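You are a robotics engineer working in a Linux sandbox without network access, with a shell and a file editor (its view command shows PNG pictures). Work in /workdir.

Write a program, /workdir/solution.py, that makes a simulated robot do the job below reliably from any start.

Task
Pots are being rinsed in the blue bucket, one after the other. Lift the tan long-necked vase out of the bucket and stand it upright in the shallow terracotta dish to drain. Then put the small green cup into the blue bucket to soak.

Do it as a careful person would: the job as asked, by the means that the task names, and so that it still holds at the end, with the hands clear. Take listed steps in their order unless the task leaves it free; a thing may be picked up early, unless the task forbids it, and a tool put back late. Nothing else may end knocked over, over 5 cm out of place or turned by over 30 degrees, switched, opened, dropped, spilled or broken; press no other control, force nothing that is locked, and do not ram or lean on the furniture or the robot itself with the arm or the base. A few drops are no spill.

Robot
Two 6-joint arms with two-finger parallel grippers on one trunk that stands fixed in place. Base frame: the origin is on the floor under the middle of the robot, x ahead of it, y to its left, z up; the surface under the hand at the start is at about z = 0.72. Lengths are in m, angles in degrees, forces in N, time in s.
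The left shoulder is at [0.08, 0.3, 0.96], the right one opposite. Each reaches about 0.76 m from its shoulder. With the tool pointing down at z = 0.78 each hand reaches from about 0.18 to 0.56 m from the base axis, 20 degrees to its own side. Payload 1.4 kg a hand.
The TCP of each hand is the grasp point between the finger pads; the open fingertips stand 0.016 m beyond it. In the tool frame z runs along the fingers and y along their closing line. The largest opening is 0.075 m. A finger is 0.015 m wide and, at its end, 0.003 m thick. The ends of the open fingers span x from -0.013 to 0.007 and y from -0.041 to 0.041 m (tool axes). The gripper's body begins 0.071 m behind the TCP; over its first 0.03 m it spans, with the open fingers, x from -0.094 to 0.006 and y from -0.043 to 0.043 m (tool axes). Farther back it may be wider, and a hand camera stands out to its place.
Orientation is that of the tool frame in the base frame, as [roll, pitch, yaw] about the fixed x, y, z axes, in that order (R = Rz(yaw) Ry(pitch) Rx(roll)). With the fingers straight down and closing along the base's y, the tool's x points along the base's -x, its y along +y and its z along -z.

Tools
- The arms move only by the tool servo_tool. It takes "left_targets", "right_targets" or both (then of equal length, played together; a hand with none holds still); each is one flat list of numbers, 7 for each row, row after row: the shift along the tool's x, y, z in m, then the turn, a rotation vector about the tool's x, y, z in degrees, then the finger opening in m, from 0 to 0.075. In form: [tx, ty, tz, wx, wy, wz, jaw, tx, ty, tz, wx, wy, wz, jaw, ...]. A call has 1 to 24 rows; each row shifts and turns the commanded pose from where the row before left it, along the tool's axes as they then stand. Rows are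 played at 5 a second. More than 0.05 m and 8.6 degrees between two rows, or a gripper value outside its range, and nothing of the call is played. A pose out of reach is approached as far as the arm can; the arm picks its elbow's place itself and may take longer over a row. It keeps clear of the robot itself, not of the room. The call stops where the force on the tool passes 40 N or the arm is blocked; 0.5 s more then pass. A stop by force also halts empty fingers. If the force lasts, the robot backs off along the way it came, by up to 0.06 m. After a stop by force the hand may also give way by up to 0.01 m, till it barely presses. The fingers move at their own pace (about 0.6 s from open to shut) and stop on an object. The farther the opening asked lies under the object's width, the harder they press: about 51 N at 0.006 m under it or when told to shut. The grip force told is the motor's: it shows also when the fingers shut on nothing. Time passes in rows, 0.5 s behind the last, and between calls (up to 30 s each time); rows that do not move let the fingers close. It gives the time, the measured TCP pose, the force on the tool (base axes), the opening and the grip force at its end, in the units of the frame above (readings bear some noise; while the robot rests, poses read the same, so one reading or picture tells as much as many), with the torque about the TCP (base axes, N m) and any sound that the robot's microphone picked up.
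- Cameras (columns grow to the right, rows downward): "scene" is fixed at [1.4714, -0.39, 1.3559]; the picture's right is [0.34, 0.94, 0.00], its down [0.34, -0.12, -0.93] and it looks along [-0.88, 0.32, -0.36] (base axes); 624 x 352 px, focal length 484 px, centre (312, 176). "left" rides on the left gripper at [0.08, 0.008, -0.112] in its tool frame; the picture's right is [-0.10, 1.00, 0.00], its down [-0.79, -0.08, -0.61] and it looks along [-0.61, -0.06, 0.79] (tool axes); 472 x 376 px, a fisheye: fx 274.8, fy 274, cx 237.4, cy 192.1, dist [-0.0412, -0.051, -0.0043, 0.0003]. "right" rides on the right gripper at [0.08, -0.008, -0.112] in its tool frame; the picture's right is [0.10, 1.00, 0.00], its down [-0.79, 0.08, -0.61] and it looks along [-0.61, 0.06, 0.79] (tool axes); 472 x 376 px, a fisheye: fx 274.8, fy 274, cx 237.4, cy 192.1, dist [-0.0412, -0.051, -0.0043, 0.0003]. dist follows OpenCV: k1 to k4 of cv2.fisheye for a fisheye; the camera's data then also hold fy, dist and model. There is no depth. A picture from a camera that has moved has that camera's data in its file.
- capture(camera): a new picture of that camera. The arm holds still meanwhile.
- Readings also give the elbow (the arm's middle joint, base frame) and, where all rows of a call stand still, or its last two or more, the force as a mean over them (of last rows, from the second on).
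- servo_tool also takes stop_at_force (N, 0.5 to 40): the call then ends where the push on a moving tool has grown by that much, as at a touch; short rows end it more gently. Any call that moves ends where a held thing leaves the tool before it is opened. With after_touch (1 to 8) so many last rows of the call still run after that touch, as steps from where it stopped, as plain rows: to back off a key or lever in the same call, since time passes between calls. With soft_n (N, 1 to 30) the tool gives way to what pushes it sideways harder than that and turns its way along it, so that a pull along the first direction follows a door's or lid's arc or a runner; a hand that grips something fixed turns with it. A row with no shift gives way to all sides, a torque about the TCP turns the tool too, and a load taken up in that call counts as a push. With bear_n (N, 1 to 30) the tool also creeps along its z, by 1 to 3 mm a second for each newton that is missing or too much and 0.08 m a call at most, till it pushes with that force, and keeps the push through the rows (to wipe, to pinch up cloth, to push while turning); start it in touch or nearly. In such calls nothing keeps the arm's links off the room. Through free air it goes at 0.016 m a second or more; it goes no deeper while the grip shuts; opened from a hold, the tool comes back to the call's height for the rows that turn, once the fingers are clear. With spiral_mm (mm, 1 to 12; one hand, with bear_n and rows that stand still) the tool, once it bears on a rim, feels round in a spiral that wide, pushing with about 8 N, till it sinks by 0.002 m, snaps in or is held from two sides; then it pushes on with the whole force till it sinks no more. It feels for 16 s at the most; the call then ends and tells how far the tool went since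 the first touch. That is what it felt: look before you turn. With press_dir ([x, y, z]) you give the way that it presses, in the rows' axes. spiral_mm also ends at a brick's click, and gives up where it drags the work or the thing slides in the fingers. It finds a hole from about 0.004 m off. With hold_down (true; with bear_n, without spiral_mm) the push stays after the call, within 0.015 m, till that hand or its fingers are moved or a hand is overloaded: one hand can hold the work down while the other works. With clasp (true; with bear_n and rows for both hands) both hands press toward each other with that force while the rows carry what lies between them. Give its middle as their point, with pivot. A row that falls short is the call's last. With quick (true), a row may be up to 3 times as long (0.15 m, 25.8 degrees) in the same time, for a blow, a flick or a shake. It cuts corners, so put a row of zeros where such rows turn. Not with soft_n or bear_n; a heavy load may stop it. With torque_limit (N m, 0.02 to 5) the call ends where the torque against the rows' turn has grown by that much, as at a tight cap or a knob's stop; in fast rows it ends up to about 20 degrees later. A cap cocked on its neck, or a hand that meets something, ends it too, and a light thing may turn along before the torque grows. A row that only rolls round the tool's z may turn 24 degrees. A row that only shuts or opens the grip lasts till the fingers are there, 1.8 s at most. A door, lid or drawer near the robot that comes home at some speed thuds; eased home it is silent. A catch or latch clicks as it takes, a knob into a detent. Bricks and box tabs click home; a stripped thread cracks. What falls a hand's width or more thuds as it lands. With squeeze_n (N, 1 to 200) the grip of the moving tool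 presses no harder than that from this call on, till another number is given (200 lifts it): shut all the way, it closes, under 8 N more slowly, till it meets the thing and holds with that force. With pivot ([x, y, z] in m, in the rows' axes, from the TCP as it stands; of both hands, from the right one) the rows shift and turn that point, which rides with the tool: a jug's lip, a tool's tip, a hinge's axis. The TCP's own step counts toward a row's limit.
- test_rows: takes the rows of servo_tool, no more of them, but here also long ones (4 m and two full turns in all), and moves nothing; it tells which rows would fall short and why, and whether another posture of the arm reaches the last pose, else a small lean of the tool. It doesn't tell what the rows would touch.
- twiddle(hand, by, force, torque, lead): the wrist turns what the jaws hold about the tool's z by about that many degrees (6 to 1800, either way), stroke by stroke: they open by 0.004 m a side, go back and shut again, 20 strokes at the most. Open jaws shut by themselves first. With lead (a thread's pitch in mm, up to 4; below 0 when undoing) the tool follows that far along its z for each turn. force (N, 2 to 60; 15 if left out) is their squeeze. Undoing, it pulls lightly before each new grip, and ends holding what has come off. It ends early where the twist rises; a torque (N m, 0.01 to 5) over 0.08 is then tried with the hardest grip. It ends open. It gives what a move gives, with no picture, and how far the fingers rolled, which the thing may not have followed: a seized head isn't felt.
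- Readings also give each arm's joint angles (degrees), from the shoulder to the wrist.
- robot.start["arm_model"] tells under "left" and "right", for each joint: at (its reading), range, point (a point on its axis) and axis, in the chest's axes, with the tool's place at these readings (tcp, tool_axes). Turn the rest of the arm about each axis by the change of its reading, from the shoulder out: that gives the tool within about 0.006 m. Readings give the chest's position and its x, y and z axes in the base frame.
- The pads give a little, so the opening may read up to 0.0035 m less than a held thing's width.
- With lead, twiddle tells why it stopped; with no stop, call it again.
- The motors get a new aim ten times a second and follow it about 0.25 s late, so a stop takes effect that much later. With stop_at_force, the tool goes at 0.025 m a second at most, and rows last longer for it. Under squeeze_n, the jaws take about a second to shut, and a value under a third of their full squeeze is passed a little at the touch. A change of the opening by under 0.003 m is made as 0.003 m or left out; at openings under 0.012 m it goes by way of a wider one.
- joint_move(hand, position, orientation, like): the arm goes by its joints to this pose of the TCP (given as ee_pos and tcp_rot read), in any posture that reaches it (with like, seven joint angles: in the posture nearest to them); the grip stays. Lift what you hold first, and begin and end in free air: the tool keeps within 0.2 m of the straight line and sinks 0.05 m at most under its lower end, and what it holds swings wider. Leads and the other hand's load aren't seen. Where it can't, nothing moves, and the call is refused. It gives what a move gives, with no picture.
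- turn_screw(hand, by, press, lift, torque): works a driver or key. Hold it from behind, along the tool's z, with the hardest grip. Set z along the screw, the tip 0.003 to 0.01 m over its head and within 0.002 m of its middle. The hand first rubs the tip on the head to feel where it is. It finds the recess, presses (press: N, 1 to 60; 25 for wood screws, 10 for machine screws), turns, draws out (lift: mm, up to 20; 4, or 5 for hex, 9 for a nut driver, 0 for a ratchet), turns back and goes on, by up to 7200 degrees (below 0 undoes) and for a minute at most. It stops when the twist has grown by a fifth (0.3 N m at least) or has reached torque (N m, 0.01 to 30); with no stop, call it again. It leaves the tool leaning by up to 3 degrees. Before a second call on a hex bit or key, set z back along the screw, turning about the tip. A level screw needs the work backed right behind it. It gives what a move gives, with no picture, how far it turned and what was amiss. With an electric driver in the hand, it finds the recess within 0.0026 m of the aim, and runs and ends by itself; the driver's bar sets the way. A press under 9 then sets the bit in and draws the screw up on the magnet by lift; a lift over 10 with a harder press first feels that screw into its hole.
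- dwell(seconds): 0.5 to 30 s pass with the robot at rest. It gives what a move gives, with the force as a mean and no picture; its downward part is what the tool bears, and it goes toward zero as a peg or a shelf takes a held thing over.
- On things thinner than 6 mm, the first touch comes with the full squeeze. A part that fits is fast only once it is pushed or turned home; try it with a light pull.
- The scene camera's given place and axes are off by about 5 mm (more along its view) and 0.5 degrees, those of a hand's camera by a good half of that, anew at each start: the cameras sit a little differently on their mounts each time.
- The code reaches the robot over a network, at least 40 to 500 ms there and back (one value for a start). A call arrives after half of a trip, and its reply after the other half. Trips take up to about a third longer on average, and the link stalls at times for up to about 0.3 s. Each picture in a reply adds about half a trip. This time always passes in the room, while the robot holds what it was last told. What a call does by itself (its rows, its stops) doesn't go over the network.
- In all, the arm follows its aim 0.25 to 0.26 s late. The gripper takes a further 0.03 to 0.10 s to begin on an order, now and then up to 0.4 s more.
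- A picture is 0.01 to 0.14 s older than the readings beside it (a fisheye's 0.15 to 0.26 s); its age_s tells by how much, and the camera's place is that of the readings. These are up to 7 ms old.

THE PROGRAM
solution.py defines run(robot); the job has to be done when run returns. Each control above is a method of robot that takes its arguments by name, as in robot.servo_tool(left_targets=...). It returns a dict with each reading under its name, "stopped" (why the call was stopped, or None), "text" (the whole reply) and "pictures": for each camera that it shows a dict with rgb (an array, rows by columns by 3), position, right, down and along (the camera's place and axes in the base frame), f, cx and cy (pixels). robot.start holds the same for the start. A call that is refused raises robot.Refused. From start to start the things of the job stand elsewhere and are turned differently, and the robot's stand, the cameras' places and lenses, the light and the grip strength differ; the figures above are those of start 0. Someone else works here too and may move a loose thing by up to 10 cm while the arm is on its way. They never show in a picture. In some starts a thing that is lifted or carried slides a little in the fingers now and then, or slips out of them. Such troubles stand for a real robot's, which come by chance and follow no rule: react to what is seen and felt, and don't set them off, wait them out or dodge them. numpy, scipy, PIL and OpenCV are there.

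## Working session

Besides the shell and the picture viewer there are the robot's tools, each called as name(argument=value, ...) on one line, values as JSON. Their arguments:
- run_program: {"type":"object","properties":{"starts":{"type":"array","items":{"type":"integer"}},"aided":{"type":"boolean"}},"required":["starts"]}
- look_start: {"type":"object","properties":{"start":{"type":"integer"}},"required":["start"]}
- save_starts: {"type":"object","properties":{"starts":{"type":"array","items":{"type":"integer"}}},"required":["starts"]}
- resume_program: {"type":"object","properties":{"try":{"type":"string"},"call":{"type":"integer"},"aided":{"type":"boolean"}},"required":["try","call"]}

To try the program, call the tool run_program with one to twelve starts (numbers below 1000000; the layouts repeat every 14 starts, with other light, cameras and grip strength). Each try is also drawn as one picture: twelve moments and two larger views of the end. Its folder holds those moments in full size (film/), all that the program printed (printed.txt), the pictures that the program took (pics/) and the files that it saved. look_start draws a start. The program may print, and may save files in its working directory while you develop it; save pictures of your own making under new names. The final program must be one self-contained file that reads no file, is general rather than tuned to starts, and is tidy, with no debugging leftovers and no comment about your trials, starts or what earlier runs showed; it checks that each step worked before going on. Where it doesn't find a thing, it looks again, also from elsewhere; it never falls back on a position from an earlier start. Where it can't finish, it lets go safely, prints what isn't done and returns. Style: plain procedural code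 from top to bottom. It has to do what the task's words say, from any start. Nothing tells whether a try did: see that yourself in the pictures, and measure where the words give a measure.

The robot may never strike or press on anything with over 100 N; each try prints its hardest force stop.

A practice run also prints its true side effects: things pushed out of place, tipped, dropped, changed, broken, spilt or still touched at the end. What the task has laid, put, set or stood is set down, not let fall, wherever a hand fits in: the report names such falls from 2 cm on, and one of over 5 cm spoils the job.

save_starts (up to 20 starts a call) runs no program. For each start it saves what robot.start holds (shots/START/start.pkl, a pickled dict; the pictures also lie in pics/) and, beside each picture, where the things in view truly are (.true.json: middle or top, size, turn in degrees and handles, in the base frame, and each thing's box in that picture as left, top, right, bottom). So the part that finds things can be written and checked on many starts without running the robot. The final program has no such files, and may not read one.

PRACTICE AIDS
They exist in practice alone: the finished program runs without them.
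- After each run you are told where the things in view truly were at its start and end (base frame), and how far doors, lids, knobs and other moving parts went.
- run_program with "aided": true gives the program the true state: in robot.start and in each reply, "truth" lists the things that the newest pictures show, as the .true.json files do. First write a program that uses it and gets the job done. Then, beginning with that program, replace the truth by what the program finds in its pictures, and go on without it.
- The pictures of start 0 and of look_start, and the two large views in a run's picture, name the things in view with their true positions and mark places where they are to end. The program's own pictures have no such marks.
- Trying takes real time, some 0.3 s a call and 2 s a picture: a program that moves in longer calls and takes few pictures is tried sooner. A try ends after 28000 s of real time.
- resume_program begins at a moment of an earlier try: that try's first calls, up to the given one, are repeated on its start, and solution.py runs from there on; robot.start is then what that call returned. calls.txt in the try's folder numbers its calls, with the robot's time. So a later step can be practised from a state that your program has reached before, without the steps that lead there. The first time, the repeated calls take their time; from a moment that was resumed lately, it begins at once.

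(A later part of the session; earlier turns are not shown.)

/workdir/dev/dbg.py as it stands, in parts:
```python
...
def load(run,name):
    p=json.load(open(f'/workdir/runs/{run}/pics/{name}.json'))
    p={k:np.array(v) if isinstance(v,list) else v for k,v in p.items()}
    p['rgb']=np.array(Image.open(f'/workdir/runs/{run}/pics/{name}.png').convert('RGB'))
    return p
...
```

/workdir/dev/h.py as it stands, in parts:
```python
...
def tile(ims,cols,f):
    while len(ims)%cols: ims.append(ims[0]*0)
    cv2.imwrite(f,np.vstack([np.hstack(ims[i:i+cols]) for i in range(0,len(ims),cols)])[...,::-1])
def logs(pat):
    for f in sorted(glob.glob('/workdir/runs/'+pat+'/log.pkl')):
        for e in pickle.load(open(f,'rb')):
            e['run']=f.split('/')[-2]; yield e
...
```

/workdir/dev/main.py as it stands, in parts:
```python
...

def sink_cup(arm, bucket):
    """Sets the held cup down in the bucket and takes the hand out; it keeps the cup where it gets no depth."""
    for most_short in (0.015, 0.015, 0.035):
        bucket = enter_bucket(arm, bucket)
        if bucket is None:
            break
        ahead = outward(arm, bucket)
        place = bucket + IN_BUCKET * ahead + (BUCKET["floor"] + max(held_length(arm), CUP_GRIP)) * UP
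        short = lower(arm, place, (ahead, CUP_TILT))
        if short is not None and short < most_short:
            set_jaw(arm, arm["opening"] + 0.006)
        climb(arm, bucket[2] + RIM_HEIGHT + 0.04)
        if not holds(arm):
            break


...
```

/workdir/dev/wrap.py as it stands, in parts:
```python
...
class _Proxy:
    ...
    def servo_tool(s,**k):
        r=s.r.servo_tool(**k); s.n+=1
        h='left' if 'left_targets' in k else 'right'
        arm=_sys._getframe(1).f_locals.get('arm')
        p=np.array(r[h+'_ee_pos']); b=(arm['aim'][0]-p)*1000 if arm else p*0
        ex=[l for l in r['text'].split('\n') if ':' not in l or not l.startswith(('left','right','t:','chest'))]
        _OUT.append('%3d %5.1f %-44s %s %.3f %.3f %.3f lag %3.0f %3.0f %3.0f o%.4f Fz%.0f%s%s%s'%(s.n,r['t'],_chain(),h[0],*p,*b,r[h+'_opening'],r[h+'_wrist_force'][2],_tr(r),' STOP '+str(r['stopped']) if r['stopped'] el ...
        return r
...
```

```bash
cd /workdir && for s in 20 21 22 23 24 25 26 27 28 29 30 31; do echo "$s: $(grep 'grip NECK' runs/011_start$s/trace.txt | awk '{printf "%d/%s ", $4*1000, ($0 ~ /NOFIT/ ? "NO" : substr($(NF-2),3))}' | cut -c1-230)"; done; echo; for s in 20 21 22 23 24 25 26 27 28 29 30 31; do echo "$s: $(grep -E 'find DISH' runs/011_start$s/trace.txt | awk '{printf "%s ", ($0 ~ /NONE/ ? "NO" : substr($(NF-2),3) substr($(NF-1),3))}' | cut -c1-120)"; done
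```

```text
20: 171/.23 172/.20 171/.30 172/.27 172/.35 172/.36 176/.00 176/.95 179/.93 178/.98 
21: 171/.28 171/.30 170/.20 170/.12 170/.25 169/.34 169/.20 170/.04 171/.95 169/.79 
22: 168/.06 168/.08 167/.07 168/.13 167/.12 167/.10 167/.06 167/.06 205/.47 207/.41 168/.97 167/.00 168/.04 169/.04 169/.05 170/.09 170/.10 204/.50 213/.46 170/.89 169/.98 169/.02 170/.06 170/.05 170/.11 170/.00 171/.05 209/.42 211/.4
23: 171/.05 170/.12 170/.04 170/.05 170/.07 170/.07 170/.07 172/.48 176/.46 
24: 173/.95 174/.96 173/.90 173/.98 172/.94 173/.98 172/.88 173/.90 173/.81 173/.92 
25: 210/.58 186/.58 207/.51 
26: 169/.04 168/.08 168/.14 168/.15 168/.22 168/.12 168/.16 168/.08 169/.70 170/.63 
27: 171/.92 171/.08 170/.03 170/.08 171/.05 171/.08 170/.18 170/.11 170/.49 169/.67 
28: 174/.00 174/.05 174/.06 172/.03 173/.03 173/.00 173/.03 173/.00 174/.76 212/.47 
29: 170/.04 170/.07 170/.05 170/.03 169/.02 170/.04 170/.07 170/.95 170/.76 
30: 170/.98 208/.54 169/.67 208/.52 171/.14 170/.18 171/.21 171/.12 171/.21 171/.18 172/.12 172/.55 172/.63 
31: 177/.58 177/.82 172/.00 171/.03 171/.97 171/.90 171/.88 171/.24 171/.26 

20: .64.93 .00.00 .64.93 .69.91 .58.88 .01.86 
21: .83.87 .94.68 .86.80 .86.86 .84.95 .88.00 
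22: .78.00 .00.00 .77.00 .83.00 .00.00 .78.00 .83.00 .86.00 .83.00 .99.00 .81.00 .83.00 .86.00 .78.00 .00.00 .84.00 .81.00 .
23: .92.00 .00.00 .93.00 .97.00 .92.00 .04.69 
24: .86.00 .00.00 .72.00 .87.00 .85.00 .04.93 
25: .72.53 .84.45 .70.50 .70.51 NO .70.51 NO .70.50 NO .71.50 NO .70.50 .81.49 .70.50 
26: NO .00.00 .00.00 NO .03.00 
27: .84.00 .00.00 .79.00 .87.00 .87.00 .03.83 
28: .86.00 .00.00 .74.00 .85.00 .92.00 .75.00 .00.00 .73.00 .75.00 .00.00 .75.00 .75.00 .00.00 .72.00 .73.00 .00.00 .72.00 .
29: .52.69 .85.42 .52.57 .53.64 .47.75 .92.97 
30: .91.00 .00.00 .89.99 .89.99 .00.00 .88.99 .88.99 .00.00 .90.00 .86.99 .85.99 .04.00 
31: .83.98 .99.00 .84.98 .83.98 .85.98 .03.99 
```

```bash
cd /workdir && dev/tr 011_start28 150 | sed -n '/^ *6[0-9] /,$p' | head -52
```

```text
 60 86.2 put_back/climb l 0.475 0.288 0.962 lag 15 0 38 o0.0339 Fz-8 vase(0.466 0.289 z0.774 t2)
 61 87.9 put_back/climb l 0.475 0.287 0.987 lag 14 0 39 o0.0339 Fz-6 vase(0.467 0.289 z0.798 t2)
 62 89.6 put_back/climb l 0.475 0.288 1.012 lag 12 0 39 o0.0339 Fz-7 vase(0.467 0.289 z0.823 t2)
 63 91.2 put_back/climb l 0.474 0.287 1.036 lag 11 0 39 o0.0339 Fz-6 vase(0.465 0.290 z0.848 t2)
 64 92.9 put_back/climb l 0.475 0.287 1.060 lag 9 1 40 o0.0339 Fz-6 vase(0.467 0.290 z0.871 t2)
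 65 94.5 put_back/climb l 0.475 0.287 1.085 lag 8 1 41 o0.0339 Fz-7 vase(0.467 0.290 z0.896 t2)
 66 96.3 put_back/climb l 0.474 0.288 1.113 lag 7 1 38 o0.0339 Fz-7 vase(0.466 0.290 z0.925 t2)
 67 97.7 put_back/climb l 0.473 0.288 1.134 lag 8 0 33 o0.0339 Fz-8 vase(0.466 0.289 z0.948 t1)
 68 103.5 put_back/settle l 0.441 -0.039 1.127 lag 5 -14 35 o0.0339 Fz-9 vase(0.437 -0.024 z0.935 t3)
 69 105.1 put_back/settle l 0.440 -0.046 1.128 lag 6 -7 34 o0.0339 Fz-8 vase(0.437 -0.031 z0.936 t3)
 70 106.7 put_back/lower l 0.440 -0.049 1.095 lag 4 -5 42 o0.0339 Fz-2 vase(0.436 -0.032 z0.901 t4)
 71 108.4 put_back/lower l 0.436 -0.046 1.069 lag 6 -6 43 o0.0339 Fz-1 vase(0.434 -0.029 z0.877 t3)
 72 110.0 put_back/lower l 0.437 -0.047 1.049 lag 7 -6 38 o0.0339 Fz-1 vase(0.435 -0.031 z0.858 t2)
 73 111.7 put_back/lower l 0.436 -0.046 1.032 lag 10 -8 30 o0.0339 Fz-2 vase(0.435 -0.031 z0.842 t2)
 74 113.4 put_back/lower l 0.438 -0.048 1.007 lag 11 -8 30 o0.0339 Fz-2 vase(0.435 -0.032 z0.816 t3)
 75 115.1 put_back/lower l 0.438 -0.046 0.983 lag 11 -9 29 o0.0339 Fz-1 vase(0.435 -0.031 z0.792 t3)
 76 116.6 put_back/lower l 0.438 -0.048 0.967 lag 12 -9 30 o0.0339 Fz-2 vase(0.435 -0.030 z0.776 t3)
 77 117.9 put_back/lower l 0.439 -0.047 0.964 lag 11 -10 29 o0.0339 Fz0 vase(0.437 -0.030 z0.773 t3)
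 78 119.1 put_back/lower l 0.440 -0.048 0.958 lag 10 -9 29 o0.0339 Fz-2 vase(0.437 -0.031 z0.768 t3)
 79 120.4 put_back/lower l 0.439 -0.048 0.955 lag 10 -10 28 o0.0339 Fz-2 vase(0.436 -0.030 z0.764 t3)
 80 121.6 put_back/lower l 0.438 -0.047 0.949 lag 10 -10 29 o0.0339 Fz-2 vase(0.435 -0.030 z0.758 t3)
 81 122.9 put_back/lower l 0.437 -0.047 0.945 lag 11 -10 28 o0.0339 Fz-2 vase(0.435 -0.030 z0.754 t3)
 82 124.1 put_back/lower l 0.439 -0.048 0.938 lag 11 -10 29 o0.0339 Fz-2 vase(0.435 -0.031 z0.748 t3)
 83 125.7 put_back/lower l 0.438 -0.048 0.934 lag 11 -9 29 o0.0339 Fz-2 vase(0.436 -0.031 z0.743 t3)
 84 127.0 put_back/lower l 0.439 -0.048 0.930 lag 11 -9 27 o0.0339 Fz-3 vase(0.436 -0.031 z0.740 t2)
 85 128.3 put_back/lower l 0.440 -0.049 0.928 lag 10 -8 25 o0.0339 Fz-2 vase(0.437 -0.032 z0.738 t2)
 86 129.6 put_back/lower l 0.439 -0.049 0.925 lag 9 -7 22 o0.0339 Fz1 vase(0.437 -0.032 z0.736 t2)
 87 130.9 put_back/lower l 0.440 -0.049 0.922 lag 8 -6 20 o0.0339 Fz-1 vase(0.437 -0.032 z0.733 t2)
 => lower None
 88 133.0 put_back/let_go/set_jaw l 0.445 -0.053 0.933 lag 2 -2 9 o0.0748 Fz-2 vase(0.426 -0.020 z0.730 t4) tub(0.431 -0.024 z0.721 t5)
 89 135.6 put_back/let_go l 0.418 -0.028 1.023 lag 0 0 9 o0.0747 Fz-3 vase(0.374 -0.039 z0.712 t21) tub(0.388 -0.034 z0.720 t0)
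 find DISH: [0.47 0.28 0.72] err [-1. -5. 0.] ax [ 0. -0.] e0.75 f1.00 d4.0
 => locate [0.47 0.28 0.72]
 91 locate capture scene vase(0.365 -0.042 z0.709 t27)
 find BUCKET: [ 0.389 -0.038 0.721] err [ 1. -4. 1.] ax [-0. -0.] e0.91 f0.78 d3.6
 find NECK: [ 0.351 -0.059 0.725] err [-14. -17. -3.] ax [-0. -0.] e0.61 f0.96 d6.0
 => locate [ 0.351 -0.059 0.725]
 92 141.8 view/travel/settle l 0.345 0.285 1.006 lag 1 1 1 o0.0747 Fz-1 vase(0.364 -0.043 z0.709 t27)
 93 143.1 view/travel/settle l 0.342 0.286 1.002 lag -1 0 -1 o0.0747 Fz2
 find DISH: [0.475 0.288 0.725] err [3. 3. 5.] ax [-0.7 0. ] e1.00 f1.00 d3.5
 => level_by [0.471 0.288 0.723]
 find DISH: [0.47 0.28 0.72] err [-1. -5. 0.] ax [ 0. -0.] e0.73 f1.00 d4.0
 96 148.0 grasp_vase/grasp/travel l 0.292 0.015 0.999 lag 2 -3 -0 o0.0747 Fz-0
 97 149.4 grasp_vase/grasp/travel/settle l 0.296 0.009 0.983 lag -0 -1 -4 o0.0747 Fz1
 find NECK: NONE
 find BUCKET: [ 0.381 -0.053 0.729] err [ -5. -17. 9.] ax [1.5 1.8] e0.77 f0.80 d2.6
 find NECK: NONE
 find VASE: NONE
 99 152.1 grasp_vase/grasp l 0.295 0.008 0.977 lag 0 -0 -1 o0.0747 Fz-2
 => grasp False
 find DISH: [0.47 0.279 0.72 ] err [-1. -6. 0.] ax [ 0. -0.] e0.75 f1.00 d4.0
 => locate [0.47 0.279 0.72 ]
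```

```bash
cd /workdir && dev/tr 011_start23 150 | sed -n '10,32p'; echo ...;  dev/tr 011_start22 150 | sed -n '/^ *9[89] /,/^ *10[5-9] /p'; ls runs/011_start28/film; cat runs/011_start28/calls.txt | sed -n '86,92p'
```

```text
 => level_by [0.562 0.196 0.715]
 find DISH: [0.569 0.199 0.721] err [-2. 1. 1.] ax [ 0. -0.] e0.93 f1.00 d4.5
 7 8.7 grasp_vase/grasp/travel l 0.370 0.032 1.001 lag -0 -0 0 o0.0749 Fz2
 8 9.7 grasp_vase/grasp/travel/settle l 0.371 0.030 0.984 lag -0 -0 -4 o0.0749 Fz4
 find NECK: [ 0.44 -0.023 0.716] err [-3. 7. -9.] ax [-0.4 -1.2] e1.00 f0.97 d5.2
 10 12.1 grasp_vase/grasp/settle l 0.401 0.005 0.906 lag 0 1 -4 o0.0749 Fz2
 find NECK: [ 0.448 -0.025 0.712] err [ 4. 5. -13.] ax [-1.1 -1.2] e0.99 f0.99 d4.1
 12 14.1 grasp_vase/grasp/settle l 0.441 -0.026 0.876 lag 4 -2 1 o0.0749 Fz2
 13 15.1 grasp_vase/grasp/settle l 0.446 -0.030 0.883 lag 2 -0 -0 o0.0749 Fz1
 find NECK: [ 0.45 -0.025 0.713] err [ 6. 5. -12.] ax [-1.4 -1. ] e0.99 f1.00 d1.9
 15 17.2 grasp_vase/grasp/set_jaw l 0.447 -0.029 0.883 lag 1 -1 -0 o0.0348 Fz-0 vase(0.439 -0.035 z0.723 t1) tub(0.444 -0.032 z0.720 t0)
 => grasp True
 16 18.2 lift/climb l 0.449 -0.029 0.887 lag 0 -1 5 o0.0350 Fz-3 vase(0.444 -0.038 z0.723 t3) tub(0.451 -0.040 z0.720 t0)
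 17 19.7 lift/climb l 0.445 -0.025 0.888 lag 3 -4 12 o0.0350 Fz-0 vase(0.434 -0.026 z0.724 t4) tub(0.438 -0.023 z0.720 t0)
 18 20.8 lift/climb l 0.443 -0.022 0.886 lag 6 -11 22 o0.0348 Fz-4 vase(0.430 -0.024 z0.720 t5) tub(0.433 -0.022 z0.720 t0)
 19 21.9 lift/climb l 0.445 -0.029 0.892 lag 8 -10 24 o0.0350 Fz-3 vase(0.433 -0.031 z0.728 t4) tub(0.431 -0.026 z0.720 t0)
 20 22.9 lift/climb l 0.445 -0.030 0.893 lag 10 -9 31 o0.0348 Fz-6 vase(0.433 -0.031 z0.729 t4)
 21 23.8 lift/climb l 0.445 -0.028 0.897 lag 13 -10 35 o0.0348 Fz-6 vase(0.433 -0.030 z0.733 t4)
 22 25.2 lift/climb l 0.444 -0.027 0.913 lag 15 -12 44 o0.0348 Fz-7 vase(0.431 -0.027 z0.748 t5)
 23 lift/climb/watch_grip/watch_grip capture left vase(0.432 -0.027 z0.748 t5)
 grip NECK len 0.1714 ax [ 1.4 -1.4] e1.05 f0.97 d5.3
 24 26.9 lift/climb l 0.448 -0.029 0.938 lag 14 -11 45 o0.0348 Fz-7 vase(0.436 -0.031 z0.774 t3)
 grip NECK len 0.1709 ax [ 0.4 -0.6] e1.12 f0.98 d5.5
...
 98 117.3 put_back/lower l 0.429 -0.039 0.937 lag 13 -10 28 o0.0351 Fz-1 vase(0.436 -0.034 z0.748 t2)
 99 118.3 put_back/lower l 0.429 -0.039 0.931 lag 13 -10 29 o0.0351 Fz-2 vase(0.437 -0.034 z0.742 t2)
100 119.4 put_back/lower l 0.430 -0.039 0.928 lag 13 -10 27 o0.0351 Fz-2 vase(0.437 -0.035 z0.739 t2)
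101 120.4 put_back/lower l 0.431 -0.040 0.924 lag 12 -10 25 o0.0351 Fz-1 vase(0.439 -0.036 z0.736 t2)
 => lower None
102 122.0 put_back/let_go/set_jaw l 0.438 -0.046 0.937 lag 5 -4 13 o0.0750 Fz-2 vase(0.431 -0.028 z0.721 t11) tub(0.440 -0.033 z0.720 t0)
103 124.4 put_back/let_go l 0.414 -0.023 1.031 lag -0 -1 9 o0.0750 Fz-2 vase(0.417 -0.031 z0.717 t12) tub(0.424 -0.034 z0.720 t0)
104 locate capture scene vase(0.417 -0.033 z0.718 t12)
 find DISH: [0.468 0.182 0.72 ] err [ 3. -6. 0.] ax [ 0. -0.] e0.83 f1.00 d4.0
 => locate [0.468 0.182 0.72 ]
105 locate capture scene vase(0.417 -0.037 z0.719 t11)
00_0s.png
01_8s.png
02_31s.png
03_52s.png
04_73s.png
05_96s.png
06_117s.png
07_137s.png
08_154s.png
09_175s.png
10_199s.png
11_220s.png
86 129.6 s servo_tool
87 130.9 s servo_tool
88 133.0 s servo_tool
89 135.6 s servo_tool
90 136.0 s capture
91 137.1 s capture
92 141.8 s servo_tool
```

View /workdir/runs/011_start28/film.png

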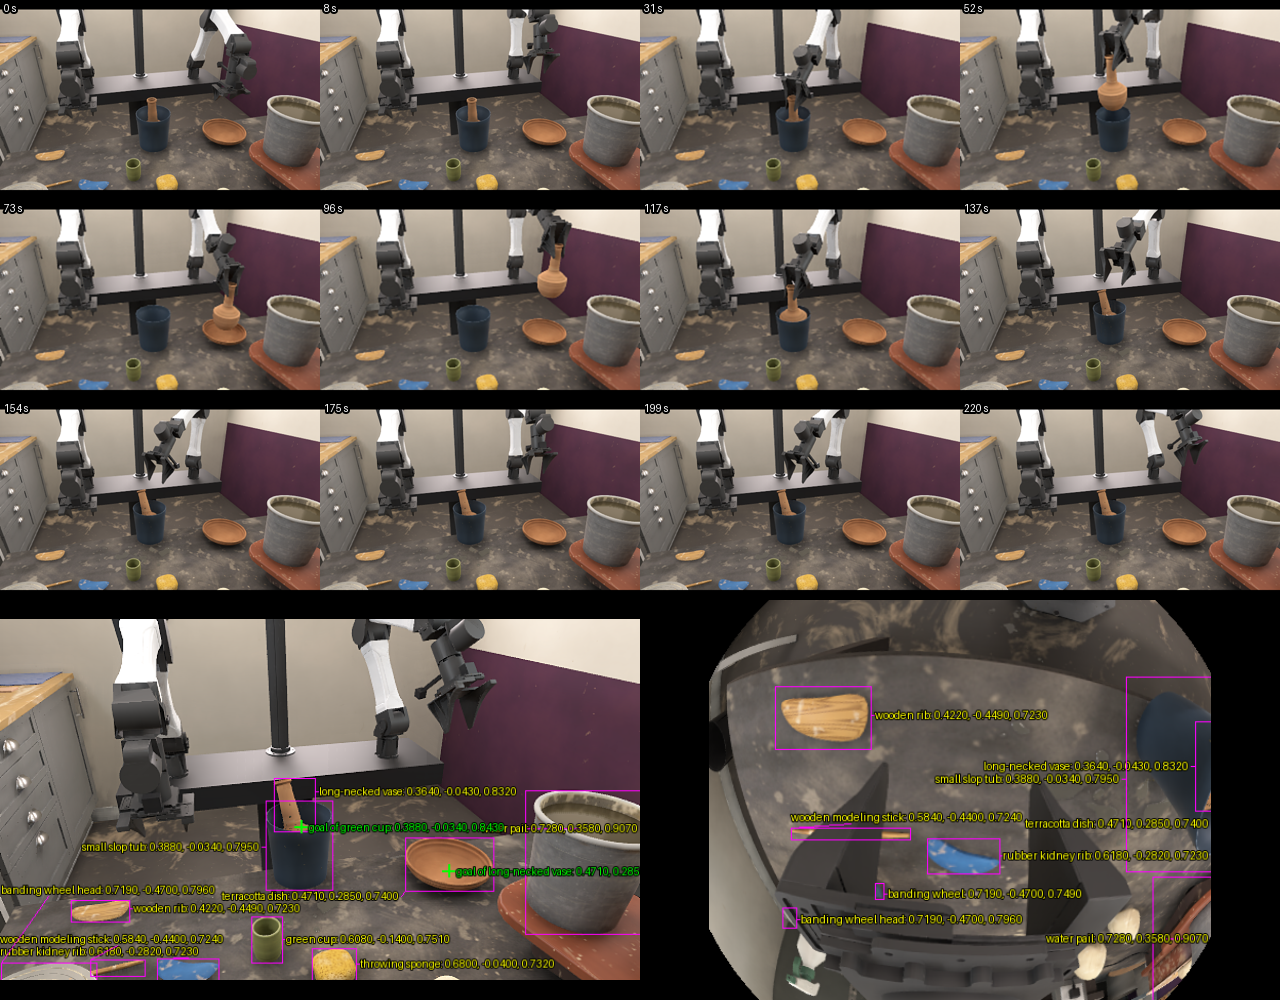

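```bash
cd /workdir && dev/tr 011_start23 150 | sed -n '/^ *7[3-9] /,$p' | grep -v -E "level_by|=> locate|find BUCKET.*-0. \]|travel" | sed 's/grasp_cup\/grasp/gc/; s/sink_cup/sc/; s/ Fz[-0-9]*//' | cut -c1-135 | awk 'NR<6 || (NR>27)' | head -135
```

```text
 73 82.8 gc/settle r 0.605 -0.191 0.764 lag 3 -2 -3 o0.0749
 find CUP: [ 0.612 -0.191 0.71 ] err [ 1. -9. -10.] ax [1.6 0.1] e0.89 f0.98 d0.9
 75 84.5 gc/set_jaw r 0.606 -0.191 0.765 lag 3 -2 -3 o0.0485
 => grasp True
 76 85.5 lift/climb r 0.603 -0.192 0.767 lag 6 -0 3 o0.0485 cup(0.609 -0.184 z0.720 t2)
103 119.6 lift/climb r 0.600 -0.191 0.769 lag 13 3 23 o0.0482 cup(0.606 -0.182 z0.724 t2)
104 120.5 lift/climb r 0.608 -0.190 0.779 lag 10 2 21 o0.0482 cup(0.614 -0.181 z0.735 t2)
105 121.9 lift/climb r 0.607 -0.190 0.803 lag 9 2 22 o0.0478 cup(0.614 -0.181 z0.759 t2)
 grip CUP len 0.0515 ax [-0.5 -2.1] e0.94 f0.98 d1.1
107 123.7 lift/climb r 0.607 -0.190 0.828 lag 9 2 22 o0.0478 cup(0.614 -0.181 z0.783 t2)
 grip CUP len 0.0524 ax [ 0.4 -2. ] e1.00 f0.98 d1.1
109 125.5 lift/climb r 0.607 -0.190 0.852 lag 7 1 23 o0.0478 cup(0.614 -0.181 z0.808 t2)
 grip CUP len 0.0522 ax [ 0.6 -1.9] e1.00 f0.98 d1.1
111 127.6 lift/climb r 0.612 -0.189 0.890 lag 1 0 10 o0.0000 cup(0.551 -0.151 z0.717 t88) STOP stopped in row 4 (right hand): the held 
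 => lift False
 find BUCKET: [ 0.434 -0.025 0.721] err [3. 1. 1.] ax [0. 0.] e0.90 f0.98 d4.0
 find_cup CUP: [ 0.522 -0.131 0.745] err [-3. 4. 1.] ax LYING[ 0.86 -0.51 -0. ] e0.94 f0.88 d3.5
118 143.2 grasp_cup/view/set_jaw r 0.400 -0.175 1.002 lag -1 1 -2 o0.0749
 find_cup CUP: [ 0.519 -0.141 0.74 ] err [-4. -3. -4.] ax LYING[ 0.91 -0.42 -0.01] e0.92 f0.99 d5.5
 find CUP: NONE
123 154.1 gc r 0.545 -0.173 0.892 lag 3 -1 2 o0.0749 TEXT ['stops so far: 1']
 => grasp False
 find BUCKET: [ 0.434 -0.025 0.721] err [3. 1. 1.] ax [ 0. -0.] e0.89 f0.98 d4.0
 find_cup CUP: [ 0.577 -0.163 0.745] err [-1. 3. 1.] ax LYING[-0.87 0.49 0. ] e0.92 f0.88 d3.5
 find_cup CUP: [ 0.518 -0.14 0.741] err [-5. -3. -3.] ax LYING[ 0.89 -0.46 -0.01] e0.94 f0.99 d5.2
 find CUP: [ 0.541 -0.141 0.754] err [17. -4. 9.] ax LYING[ 0.9 -0.44 -0. ] e0.88 f0.97 d2.5
136 181.0 gc/settle r 0.575 -0.167 0.823 lag -5 3 -16 o0.0749 TEXT ['stops so far: 2']
137 181.9 gc/settle r 0.567 -0.166 0.807 lag -2 2 -8 o0.0749 TEXT ['stops so far: 2']
138 182.9 gc/settle r 0.576 -0.166 0.821 lag -8 1 -16 o0.0749 TEXT ['stops so far: 2']
139 183.9 gc/settle r 0.561 -0.168 0.800 lag 1 2 -2 o0.0749 TEXT ['stops so far: 2']
140 185.0 gc/settle r 0.570 -0.167 0.811 lag 0 2 0 o0.0749 TEXT ['stops so far: 2']
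 find CUP: [ 0.534 -0.141 0.736] err [10. -5. -8.] ax LYING[ 0.88 -0.48 -0. ] e0.82 f0.99 d1.6
142 187.2 gc/settle r 0.570 -0.159 0.750 lag -2 2 -7 o0.0749 cup(0.547 -0.159 z0.718 t88) TEXT ['stops so far: 2']
143 188.2 gc/settle r 0.570 -0.160 0.747 lag -5 3 -12 o0.0749 TEXT ['stops so far: 2']
144 189.2 gc/settle r 0.566 -0.161 0.744 lag -4 4 -15 o0.0749 TEXT ['stops so far: 2']
145 190.1 gc/settle r 0.557 -0.162 0.730 lag 5 6 -3 o0.0749 TEXT ['stops so far: 2']
146 191.3 gc/settle r 0.577 -0.157 0.750 lag -5 4 -10 o0.0749 TEXT ['stops so far: 2']
 find CUP: [ 0.543 -0.145 0.742] err [24. 1. -1.] ax LYING[ 0.89 -0.45 0.01] e0.73 f0.99 d1.1
148 192.7 gc/settle r 0.574 -0.158 0.744 lag -1 1 -5 o0.0749 TEXT ['stops so far: 2']
149 193.7 gc/settle r 0.575 -0.162 0.749 lag 1 1 -5 o0.0749 TEXT ['stops so far: 2']
 find CUP: [ 0.538 -0.148 0.737] err [19. -3. -7.] ax LYING[ 0.9 -0.43 0.01] e0.72 f0.99 d1.0
151 194.9 gc/settle r 0.588 -0.162 0.764 lag -14 -2 -25 o0.0749 TEXT ['stops so far: 2']
152 196.0 gc/settle r 0.566 -0.164 0.749 lag -10 -3 -30 o0.0749 TEXT ['stops so far: 2']
153 197.1 gc/settle r 0.545 -0.167 0.729 lag 18 -1 -15 o0.0749 TEXT ['stops so far: 2']
 find CUP: [ 0.519 -0.153 0.726] err [ 1. -5. -18.] ax LYING[ 0.94 -0.35 -0. ] e0.71 f1.00 d1.0
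155 200.8 gc r 0.567 -0.170 0.874 lag -2 1 -7 o0.0749 cup(0.544 -0.165 z0.713 t88) TEXT ['stops so far: 2']
 => grasp False
 find BUCKET: [ 0.434 -0.025 0.721] err [3. 1. 1.] ax [ 0. -0.] e0.90 f0.98 d4.0
 find_cup CUP: [ 0.572 -0.174 0.745] err [-1. 3. 1.] ax LYING[-0.93 0.37 0. ] e0.95 f0.93 d3.5
 find_cup CUP: [ 0.566 -0.179 0.744] err [-7. -4. -0.] ax LYING[-0.95 0.32 0. ] e1.00 f0.99 d4.6
 find CUP: [ 0.572 -0.186 0.748] err [ -1. -11. 4.] ax LYING[-0.95 0.32 -0.01] e1.00 f0.96 d2.3
167 225.9 gc/settle r 0.542 -0.180 0.806 lag -3 -2 -13 o0.0749 TEXT ['stops so far: 2']
 find CUP: [ 0.574 -0.183 0.746] err [ 1. -8. 2.] ax LYING[-0.95 0.32 -0. ] e1.00 f0.99 d1.2
169 228.1 gc/settle r 0.554 -0.178 0.756 lag -5 -0 -17 o0.0749 TEXT ['stops so far: 2']
170 229.0 gc/settle r 0.552 -0.176 0.751 lag -6 1 -15 o0.0749 TEXT ['stops so far: 2']
 find CUP: [ 0.574 -0.18 0.745] err [ 0. -5. 2.] ax LYING[-0.95 0.31 0.02] e0.89 f0.99 d0.9
172 230.8 gc/set_jaw r 0.552 -0.176 0.751 lag -7 0 -15 o0.0458 cup(0.542 -0.170 z0.711 t88) TEXT ['stops so far: 2']
 => grasp True
173 231.9 lift/climb r 0.551 -0.177 0.751 lag -5 2 -8 o0.0458 cup(0.540 -0.170 z0.711 t88) TEXT ['stops so far: 2']
174 232.8 lift/climb r 0.548 -0.177 0.754 lag -1 3 -2 o0.0458 cup(0.536 -0.171 z0.713 t87) TEXT ['stops so far: 2']
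175 233.8 lift/climb r 0.549 -0.176 0.757 lag 3 3 2 o0.0458 cup(0.538 -0.171 z0.716 t88) TEXT ['stops so far: 2']
176 234.9 lift/climb r 0.553 -0.175 0.766 lag 2 2 2 o0.0458 cup(0.542 -0.170 z0.725 t88) TEXT ['stops so far: 2']
177 236.3 lift/climb r 0.552 -0.176 0.786 lag 1 2 6 o0.0458 cup(0.539 -0.170 z0.745 t88) TEXT ['stops so far: 2']
178 lift/climb/watch_grip/watch_grip capture right cup(0.539 -0.170 z0.746 t88)
 grip CUP len 0.0296 ax [-54. 19.2] e0.91 f0.99 d1.0
179 238.1 lift/climb r 0.554 -0.175 0.821 lag -1 1 -4 o0.0458 cup(0.539 -0.170 z0.779 t89) TEXT ['stops so far: 2']
180 lift/climb/watch_grip/watch_grip capture right cup(0.538 -0.170 z0.778 t89)
 grip CUP len 0.0316 ax [-53.8 19.6] e0.93 f0.99 d0.9
181 239.9 lift/climb r 0.552 -0.177 0.843 lag -0 2 -0 o0.0458 cup(0.543 -0.169 z0.810 t91) TEXT ['stops so far: 2']
182 lift/climb/watch_grip/watch_grip capture right cup(0.541 -0.170 z0.809 t90)
 grip CUP len 0.0319 ax [-53.9 19.4] e0.93 f0.99 d0.9
183 241.6 lift/climb r 0.551 -0.176 0.866 lag 1 2 2 o0.0458 cup(0.532 -0.171 z0.827 t91) TEXT ['stops so far: 2']
184 lift/climb/watch_grip/watch_grip capture right cup(0.532 -0.172 z0.826 t91)
 grip CUP len 0.0308 ax [-53.9 19.4] e0.92 f0.99 d1.0
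185 243.4 lift/climb r 0.554 -0.175 0.894 lag -0 1 -1 o0.0458 cup(0.527 -0.172 z0.846 t92) TEXT ['stops so far: 2']
 grip CUP len 0.0313 ax [-54.1 18.9] e0.93 f0.99 d0.9
187 245.2 lift/climb r 0.555 -0.175 0.933 lag -3 0 -15 o0.0458 cup(0.514 -0.174 z0.859 t91) TEXT ['stops so far: 2']
 grip CUP len 0.0358 ax [-53.6 19.3] e0.96 f1.00 d0.9
 => lift True
189 246.5 sc/enter_bucket/climb r 0.552 -0.176 0.927 lag 1 1 -2 o0.0458 cup(0.532 -0.171 z0.880 t94) TEXT ['stops so far: 2']
190 247.5 sc/enter_bucket/climb r 0.555 -0.175 0.937 lag 0 1 -3 o0.0458 cup(0.536 -0.169 z0.889 t96) TEXT ['stops so far: 2']
191 248.5 sc/enter_bucket/climb r 0.555 -0.175 0.937 lag 1 1 5 o0.0458 cup(0.533 -0.170 z0.888 t95) TEXT ['stops so far: 2']
192 249.4 sc/enter_bucket/climb r 0.556 -0.175 0.952 lag -0 1 -2 o0.0458 cup(0.532 -0.171 z0.898 t96) TEXT ['stops so far: 2']
193 250.6 sc/enter_bucket/climb r 0.557 -0.174 0.976 lag -2 -0 -12 o0.0458 cup(0.526 -0.172 z0.908 t97) TEXT ['stops so far: 2']
194 254.3 sc/enter_bucket/settle r 0.395 -0.060 0.943 lag 7 8 11 o0.0456 cup(0.360 -0.072 z0.868 t108) TEXT ['stops so far: 2']
195 255.5 sc/enter_bucket/settle r 0.399 -0.051 0.966 lag 6 7 11 o0.0456 cup(0.390 -0.042 z0.925 t119) TEXT ['stops so far: 2']
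196 sc/enter_bucket/watch_grip/watch_grip capture right cup(0.391 -0.041 z0.927 t119)
 grip CUP len 0.0407 ax [-40.3 -29.8] e0.85 f0.93 d1.1
 find BUCKET: [ 0.443 -0.032 0.724] err [13. -5. 4.] ax [0.8 0.1] e0.82 f0.87 d2.7
197 257.7 sc/enter_bucket/settle r 0.462 -0.016 0.969 lag 4 2 -3 o0.0456 cup(0.451 -0.005 z0.928 t120) TEXT ['stops so far: 2']
198 258.7 sc/enter_bucket/settle r 0.463 -0.018 0.961 lag 0 -0 -10 o0.0456 cup(0.452 -0.007 z0.919 t119) TEXT ['stops so far: 2']
 grip CUP len 0.0439 ax [-41.1 -27.7] e0.80 f0.93 d1.2
 find BUCKET: [ 0.444 -0.041 0.71 ] err [ 13. -15. -10.] ax [-0.2 0. ] e0.86 f0.80 d2.4
200 261.0 sc/enter_bucket/settle r 0.455 -0.033 0.879 lag 1 3 -9 o0.0454 cup(0.444 -0.023 z0.837 t116) TEXT ['stops so far: 2']
 grip CUP len 0.0430 ax [-41.7 -28.8] e0.79 f0.92 d1.2
 find BUCKET: [ 0.44 -0.04 0.71] err [ 8. -14. -10.] ax [-0.5 0. ] e0.91 f0.89 d1.3
 => enter_bucket [ 0.437 -0.039 0.71 ]
202 263.1 sc/lower r 0.451 -0.030 0.854 lag 0 3 -9 o0.0454 cup(0.443 -0.022 z0.812 t116) TEXT ['stops so far: 2']
203 264.4 sc/lower r 0.452 -0.029 0.829 lag -1 2 -9 o0.0454 cup(0.443 -0.021 z0.788 t116) TEXT ['stops so far: 2']
204 265.8 sc/lower r 0.451 -0.030 0.804 lag -1 2 -9 o0.0454 cup(0.442 -0.021 z0.763 t117) TEXT ['stops so far: 2']
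205 266.9 sc/lower r 0.451 -0.030 0.789 lag -2 2 -9 o0.0454 cup(0.442 -0.021 z0.748 t117) TEXT ['stops so far: 2']
206 267.9 sc/lower r 0.449 -0.031 0.782 lag -0 3 -8 o0.0454 cup(0.440 -0.022 z0.741 t116) TEXT ['stops so far: 2']
207 268.9 sc/lower r 0.451 -0.029 0.778 lag -1 2 -9 o0.0454 cup(0.443 -0.021 z0.737 t117) TEXT ['stops so far: 2']
208 269.8 sc/lower r 0.451 -0.030 0.772 lag -1 3 -8 o0.0454 cup(0.442 -0.021 z0.731 t117) TEXT ['stops so far: 2']
209 270.8 sc/lower r 0.452 -0.029 0.771 lag -3 1 -12 o0.0454 cup(0.444 -0.020 z0.731 t117) tub(0.432 -0.026 z0.720 t0) TEXT ['stops so 
 => lower 0.002
210 272.3 sc/set_jaw r 0.453 -0.028 0.772 lag -4 1 -13 o0.0514 cup(0.447 -0.018 z0.717 t88) tub(0.436 -0.026 z0.720 t0) TEXT ['stops so
211 273.3 sc/climb r 0.451 -0.030 0.772 lag -2 3 -5 o0.0514 TEXT ['stops so far: 2']
212 274.2 sc/climb r 0.451 -0.028 0.775 lag -1 3 1 o0.0514 TEXT ['stops so far: 2']
213 275.2 sc/climb r 0.454 -0.028 0.784 lag -2 2 -1 o0.0514 TEXT ['stops so far: 2']
214 276.6 sc/climb r 0.452 -0.029 0.808 lag -2 3 0 o0.0514 TEXT ['stops so far: 2']
215 277.9 sc/climb r 0.453 -0.028 0.833 lag -2 3 0 o0.0514 TEXT ['stops so far: 2']
216 279.3 sc/climb r 0.453 -0.028 0.858 lag -1 2 1 o0.0514 TEXT ['stops so far: 2']
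217 280.6 sc/climb r 0.453 -0.027 0.884 lag -2 1 -1 o0.0514 TEXT ['stops so far: 2']
218 281.9 sc/climb r 0.453 -0.029 0.900 lag -1 1 -1 o0.0514 TEXT ['stops so far: 2']
221 286.3 cup_in_bucket/view/set_jaw r 0.386 -0.062 1.005 lag -5 -1 -5 o0.0749 TEXT ['stops so far: 2']
 find BUCKET: [ 0.434 -0.041 0.718] err [ 1. -13. -2.] ax [2.4 1.5] e0.91 f0.69 d1.9
 => cup_in_bucket True
 => soak_cup True
```

```bash
cd /workdir && printf 'def run(robot):\n    pass\n' > solution.py; dev/tr 011_start30 150 | sed -n '/^ *3[6-9] /,/^ *40 /p;/^ *7[7-9] /,/^ *80 /p;/^ *9[2-9] /,/^ *102 /p' | grep -v -E "find|=>" | sed 's/grasp_vase\/grasp/gv/; s/ Fz[-0-9]*//'
```

```text
 36 38.5 put_back/lower l 0.456 0.016 0.904 lag 11 -9 22 o0.0352 vase(0.451 0.020 z0.736 t3)
 37 39.5 put_back/lower l 0.455 0.016 0.902 lag 10 -8 19 o0.0352 vase(0.451 0.020 z0.734 t3)
 38 40.5 put_back/lower l 0.455 0.016 0.899 lag 10 -7 17 o0.0352 vase(0.451 0.020 z0.732 t3)
 39 42.3 put_back/let_go/set_jaw l 0.460 0.012 0.907 lag 4 -3 9 o0.0750 vase(0.455 0.020 z0.722 t3)
 40 44.7 put_back/let_go l 0.432 0.033 0.998 lag -0 -1 8 o0.0750 vase(0.448 0.023 z0.722 t3)
 77 83.8 put_back/lower l 0.450 0.024 0.904 lag 14 -10 25 o0.0355 vase(0.449 0.023 z0.739 t1)
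 78 84.8 put_back/lower l 0.450 0.023 0.902 lag 13 -9 21 o0.0355 vase(0.449 0.022 z0.738 t1)
 79 86.6 put_back/let_go/set_jaw l 0.458 0.018 0.913 lag 6 -4 10 o0.0745 vase(0.457 0.024 z0.722 t3) tub(0.449 0.023 z0.720 t0)
 80 89.0 put_back/let_go l 0.432 0.037 1.006 lag -1 -0 7 o0.0745 vase(0.454 0.021 z0.723 t2)
 92 102.6 gv/settle l 0.457 0.027 0.883 lag 4 -2 0 o0.0745
 93 103.6 gv/settle l 0.463 0.025 0.890 lag 3 -2 -0 o0.0745
 95 105.7 gv/set_jaw l 0.466 0.022 0.895 lag -0 2 -5 o0.0350 vase(0.461 0.023 z0.727 t1) tub(0.461 0.019 z0.720 t0)
 96 106.8 lift/climb l 0.465 0.023 0.894 lag 1 1 4 o0.0350 vase(0.462 0.025 z0.727 t1) tub(0.462 0.020 z0.720 t0)
 97 107.8 lift/climb l 0.461 0.026 0.892 lag 6 -4 14 o0.0350 vase(0.457 0.029 z0.724 t1) tub(0.455 0.025 z0.720 t0)
 98 109.0 lift/climb l 0.463 0.023 0.897 lag 8 -5 17 o0.0348 vase(0.461 0.026 z0.729 t1)
 99 110.0 lift/climb l 0.464 0.023 0.898 lag 10 -6 24 o0.0348 vase(0.461 0.025 z0.730 t1)
100 111.0 lift/climb l 0.464 0.023 0.902 lag 12 -8 28 o0.0348 vase(0.461 0.025 z0.734 t1) tub(0.456 0.025 z0.720 t0)
101 112.0 lift/climb l 0.465 0.023 0.905 lag 14 -9 33 o0.0345 vase(0.461 0.025 z0.736 t1)
102 113.0 lift/climb l 0.465 0.023 0.909 lag 14 -10 38 o0.0345 vase(0.462 0.024 z0.740 t1)
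```

resume_program(try="011_start23", call=24, aided=true)

```text
start 23: the program ran to its end; ended at 27 s after 0 calls; force stops 0; side effects: spilled 7 ml or g; neck vase is still touched; something was spilt; picture: runs/012_start23/film.png
truly, at the start (base frame, m): long-necked vase middle [0.442, -0.032, 0.829], turned -90.0 degrees; terracotta dish middle [0.571, 0.198, 0.74], turned -57.0 degrees; green cup middle [0.612, -0.182, 0.751], turned 45.0 degrees; small slop tub middle [0.442, -0.03, 0.795], turned -90.0 degrees; wooden rib middle [0.425, -0.449, 0.723], turned -90.0 degrees; rubber kidney rib middle [0.621, -0.282, 0.723], turned -110.0 degrees; wooden modeling stick middle [0.587, -0.44, 0.724], turned -85.0 degrees; water pail middle [0.728, 0.358, 0.907], turned -90.0 degrees; banding wheel head middle [0.722, -0.47, 0.796], turned to -0.0 degrees (shut 0.0, open 360.0); banding wheel middle [0.722, -0.47, 0.749], turned -90.0 degrees; throwing sponge middle [0.68, -0.04, 0.732]; wheel speed knob middle [0.722, 0.565, 0.836], turned to 0.0 degrees (shut 0.0, open 200.0)
truly, at the end (base frame, m): long-necked vase middle [0.436, -0.031, 0.882], turned -89.0 degrees; terracotta dish middle [0.571, 0.198, 0.74], turned -57.0 degrees; green cup middle [0.612, -0.182, 0.751], turned 45.0 degrees; small slop tub middle [0.431, -0.026, 0.795], turned -88.0 degrees; wooden rib middle [0.425, -0.449, 0.723], turned -90.0 degrees; rubber kidney rib middle [0.621, -0.282, 0.723], turned -110.0 degrees; wooden modeling stick middle [0.587, -0.44, 0.724], turned -85.0 degrees; throwing sponge middle [0.68, -0.04, 0.732]; banding wheel head middle [0.722, -0.47, 0.796], turned to -0.0 degrees (shut 0.0, open 360.0); banding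 wheel middle [0.722, -0.47, 0.749], turned -90.0 degrees; small porcelain lump middle [0.8, 0.101, 0.75]
truly, parts that move: banding wheel head turns from 0 (shut) to 360 (open) degrees: -0 at the start, -0 to -0 on the way, -0 at the end; wheel speed knob turns from 0 (shut) to 200 (open) degrees: 0 at the start, 0 to 0 on the way, 0 at the end
```

resume_program(try="011_start23", call=16, aided=true)

```text
start 23: the program ran to its end; ended at 18 s after 0 calls; force stops 0; side effects: spilled 6 ml or g; neck vase is still touched; something was spilt; picture: runs/013_start23/film.png
truly, at the start (base frame, m): long-necked vase middle [0.442, -0.032, 0.829], turned -90.0 degrees; terracotta dish middle [0.571, 0.198, 0.74], turned -57.0 degrees; green cup middle [0.612, -0.182, 0.751], turned 45.0 degrees; small slop tub middle [0.442, -0.03, 0.795], turned -90.0 degrees; wooden rib middle [0.425, -0.449, 0.723], turned -90.0 degrees; rubber kidney rib middle [0.621, -0.282, 0.723], turned -110.0 degrees; wooden modeling stick middle [0.587, -0.44, 0.724], turned -85.0 degrees; water pail middle [0.728, 0.358, 0.907], turned -90.0 degrees; banding wheel head middle [0.722, -0.47, 0.796], turned to -0.0 degrees (shut 0.0, open 360.0); banding wheel middle [0.722, -0.47, 0.749], turned -90.0 degrees; throwing sponge middle [0.68, -0.04, 0.732]; wheel speed knob middle [0.722, 0.565, 0.836], turned to 0.0 degrees (shut 0.0, open 200.0)
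truly, at the end (base frame, m): long-necked vase middle [0.444, -0.038, 0.831], turned -87.0 degrees; terracotta dish middle [0.571, 0.198, 0.74], turned -57.0 degrees; green cup middle [0.612, -0.182, 0.751], turned 45.0 degrees; small slop tub middle [0.451, -0.04, 0.795], turned -87.0 degrees; wooden rib middle [0.425, -0.449, 0.723], turned -90.0 degrees; rubber kidney rib middle [0.621, -0.282, 0.723], turned -110.0 degrees; wooden modeling stick middle [0.587, -0.44, 0.724], turned -85.0 degrees; throwing sponge middle [0.68, -0.04, 0.732]; banding wheel head middle [0.722, -0.47, 0.796], turned to -0.0 degrees (shut 0.0, open 360.0); banding wheel middle [0.722, -0.47, 0.749], turned -90.0 degrees; small porcelain lump middle [0.8, 0.101, 0.75]
truly, parts that move: banding wheel head turns from 0 (shut) to 360 (open) degrees: -0 at the start, -0 to -0 on the way, -0 at the end; wheel speed knob turns from 0 (shut) to 200 (open) degrees: 0 at the start, 0 to 0 on the way, 0 at the end
```

resume_program(try="011_start23", call=15, aided=true)

```text
start 23: the program ran to its end; ended at 17 s after 0 calls; force stops 0; side effects: spilled 5 ml or g; neck vase is still touched; something was spilt; picture: runs/014_start23/film.png
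truly, at the start (base frame, m): long-necked vase middle [0.442, -0.032, 0.829], turned -90.0 degrees; terracotta dish middle [0.571, 0.198, 0.74], turned -57.0 degrees; green cup middle [0.612, -0.182, 0.751], turned 45.0 degrees; small slop tub middle [0.442, -0.03, 0.795], turned -90.0 degrees; wooden rib middle [0.425, -0.449, 0.723], turned -90.0 degrees; rubber kidney rib middle [0.621, -0.282, 0.723], turned -110.0 degrees; wooden modeling stick middle [0.587, -0.44, 0.724], turned -85.0 degrees; water pail middle [0.728, 0.358, 0.907], turned -90.0 degrees; banding wheel head middle [0.722, -0.47, 0.796], turned to -0.0 degrees (shut 0.0, open 360.0); banding wheel middle [0.722, -0.47, 0.749], turned -90.0 degrees; throwing sponge middle [0.68, -0.04, 0.732]; wheel speed knob middle [0.722, 0.565, 0.836], turned to 0.0 degrees (shut 0.0, open 200.0)
truly, at the end (base frame, m): long-necked vase middle [0.439, -0.035, 0.829], turned -87.0 degrees; terracotta dish middle [0.571, 0.198, 0.74], turned -57.0 degrees; green cup middle [0.612, -0.182, 0.751], turned 45.0 degrees; small slop tub middle [0.444, -0.032, 0.795], turned -89.0 degrees; wooden rib middle [0.425, -0.449, 0.723], turned -90.0 degrees; rubber kidney rib middle [0.621, -0.282, 0.723], turned -110.0 degrees; wooden modeling stick middle [0.587, -0.44, 0.724], turned -85.0 degrees; throwing sponge middle [0.68, -0.04, 0.732]; banding wheel head middle [0.722, -0.47, 0.796], turned to -0.0 degrees (shut 0.0, open 360.0); banding wheel middle [0.722, -0.47, 0.749], turned -90.0 degrees; small porcelain lump middle [0.8, 0.101, 0.75]
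truly, parts that move: banding wheel head turns from 0 (shut) to 360 (open) degrees: -0 at the start, -0 to -0 on the way, -0 at the end; wheel speed knob turns from 0 (shut) to 200 (open) degrees: 0 at the start, 0 to 0 on the way, 0 at the end
```

```bash
cd /workdir/dev && cat > e11.py <<'E'
from h import *
ims=[]
for e in logs('011_start2[3]'):
    if e['thing']=='BUCKET' and e['cam']=='right': ims.append(cv2.resize(np.clip(e['pic']['rgb']*1.5,0,255).astype(np.uint8),(590,470))); print(e['n'])
ims=[ims[1],ims[-1]]
for e in logs('011_start23'):
    if e['thing']=='NECK' and e['n'] in (9,14): ims.append(cv2.resize(np.clip(e['pic']['rgb']*1.5,0,255).astype(np.uint8),(590,470)))
tile(ims,2,'/tmp/a.png')
E
python3 e11.py; cd ..; python3 - <<'E'
import json,glob
f=glob.glob('shots/9/pics/*scene*.true.json')[0]
j=json.load(open(f)); j=j if isinstance(j,list) else j.get('things',j)
for t in j:
    if 'tub' in t['name'] or 'pail' in t['name']: print(t)
E
```

```text
196
199
201
222
{'name': 'small slop tub', 'centre': [0.442, -0.03, 0.795], 'size': [0.14, 0.14, 0.15], 'yaw': -90.0, 'tilt': 0, 'foot_top_z': [0.72, 0.87], 'box': [281, 182, 346, 269]}
{'name': 'water pail', 'centre': [0.728, 0.358, 0.907], 'size': [0.167, 0.167, 0.174], 'yaw': -90.0, 'tilt': 0, 'foot_top_z': [0.82, 0.994], 'box': [515, 139, 624, 256]}
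```

View /tmp/a.png

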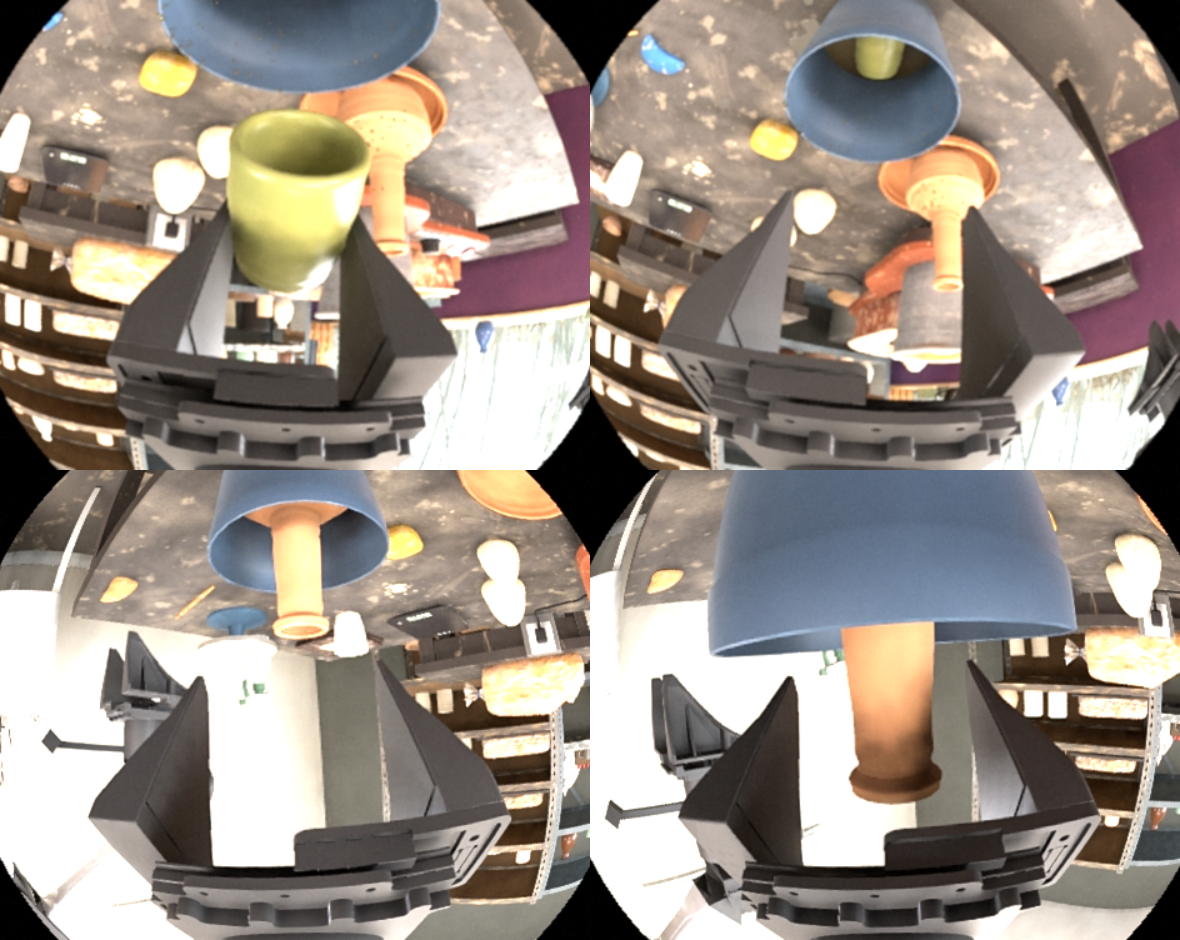

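```bash
cd /workdir && cat > solution.py <<'E'
def show(tag,r):
    s=''
    for t in r.get('truth') or []:
        if t['name'] in('long-necked vase','small slop tub'): s+=' %s %s z%.3f t%d y%d'%(t['name'][:4],t['centre'][:2],t['foot_top_z'][0],t['tilt'],t['yaw'])
    print(tag,r.get('t'),r.get('left_ee_pos'),r.get('left_tcp_rot'),r.get('left_opening'),r.get('left_grip_force'),s)
def run(robot):
    show('start',robot.start)
    for o in (0.06,0.05,0.046,0.042,0.038,0.034,0.030,0.0):
        show(o,robot.servo_tool(left_targets=[0,0,0,0,0,0,o]*2))
    for i in range(3): show('rest',robot.servo_tool(left_targets=[0,0,0,0,0,0,0]*2))
E
```

```text
(no output)
```

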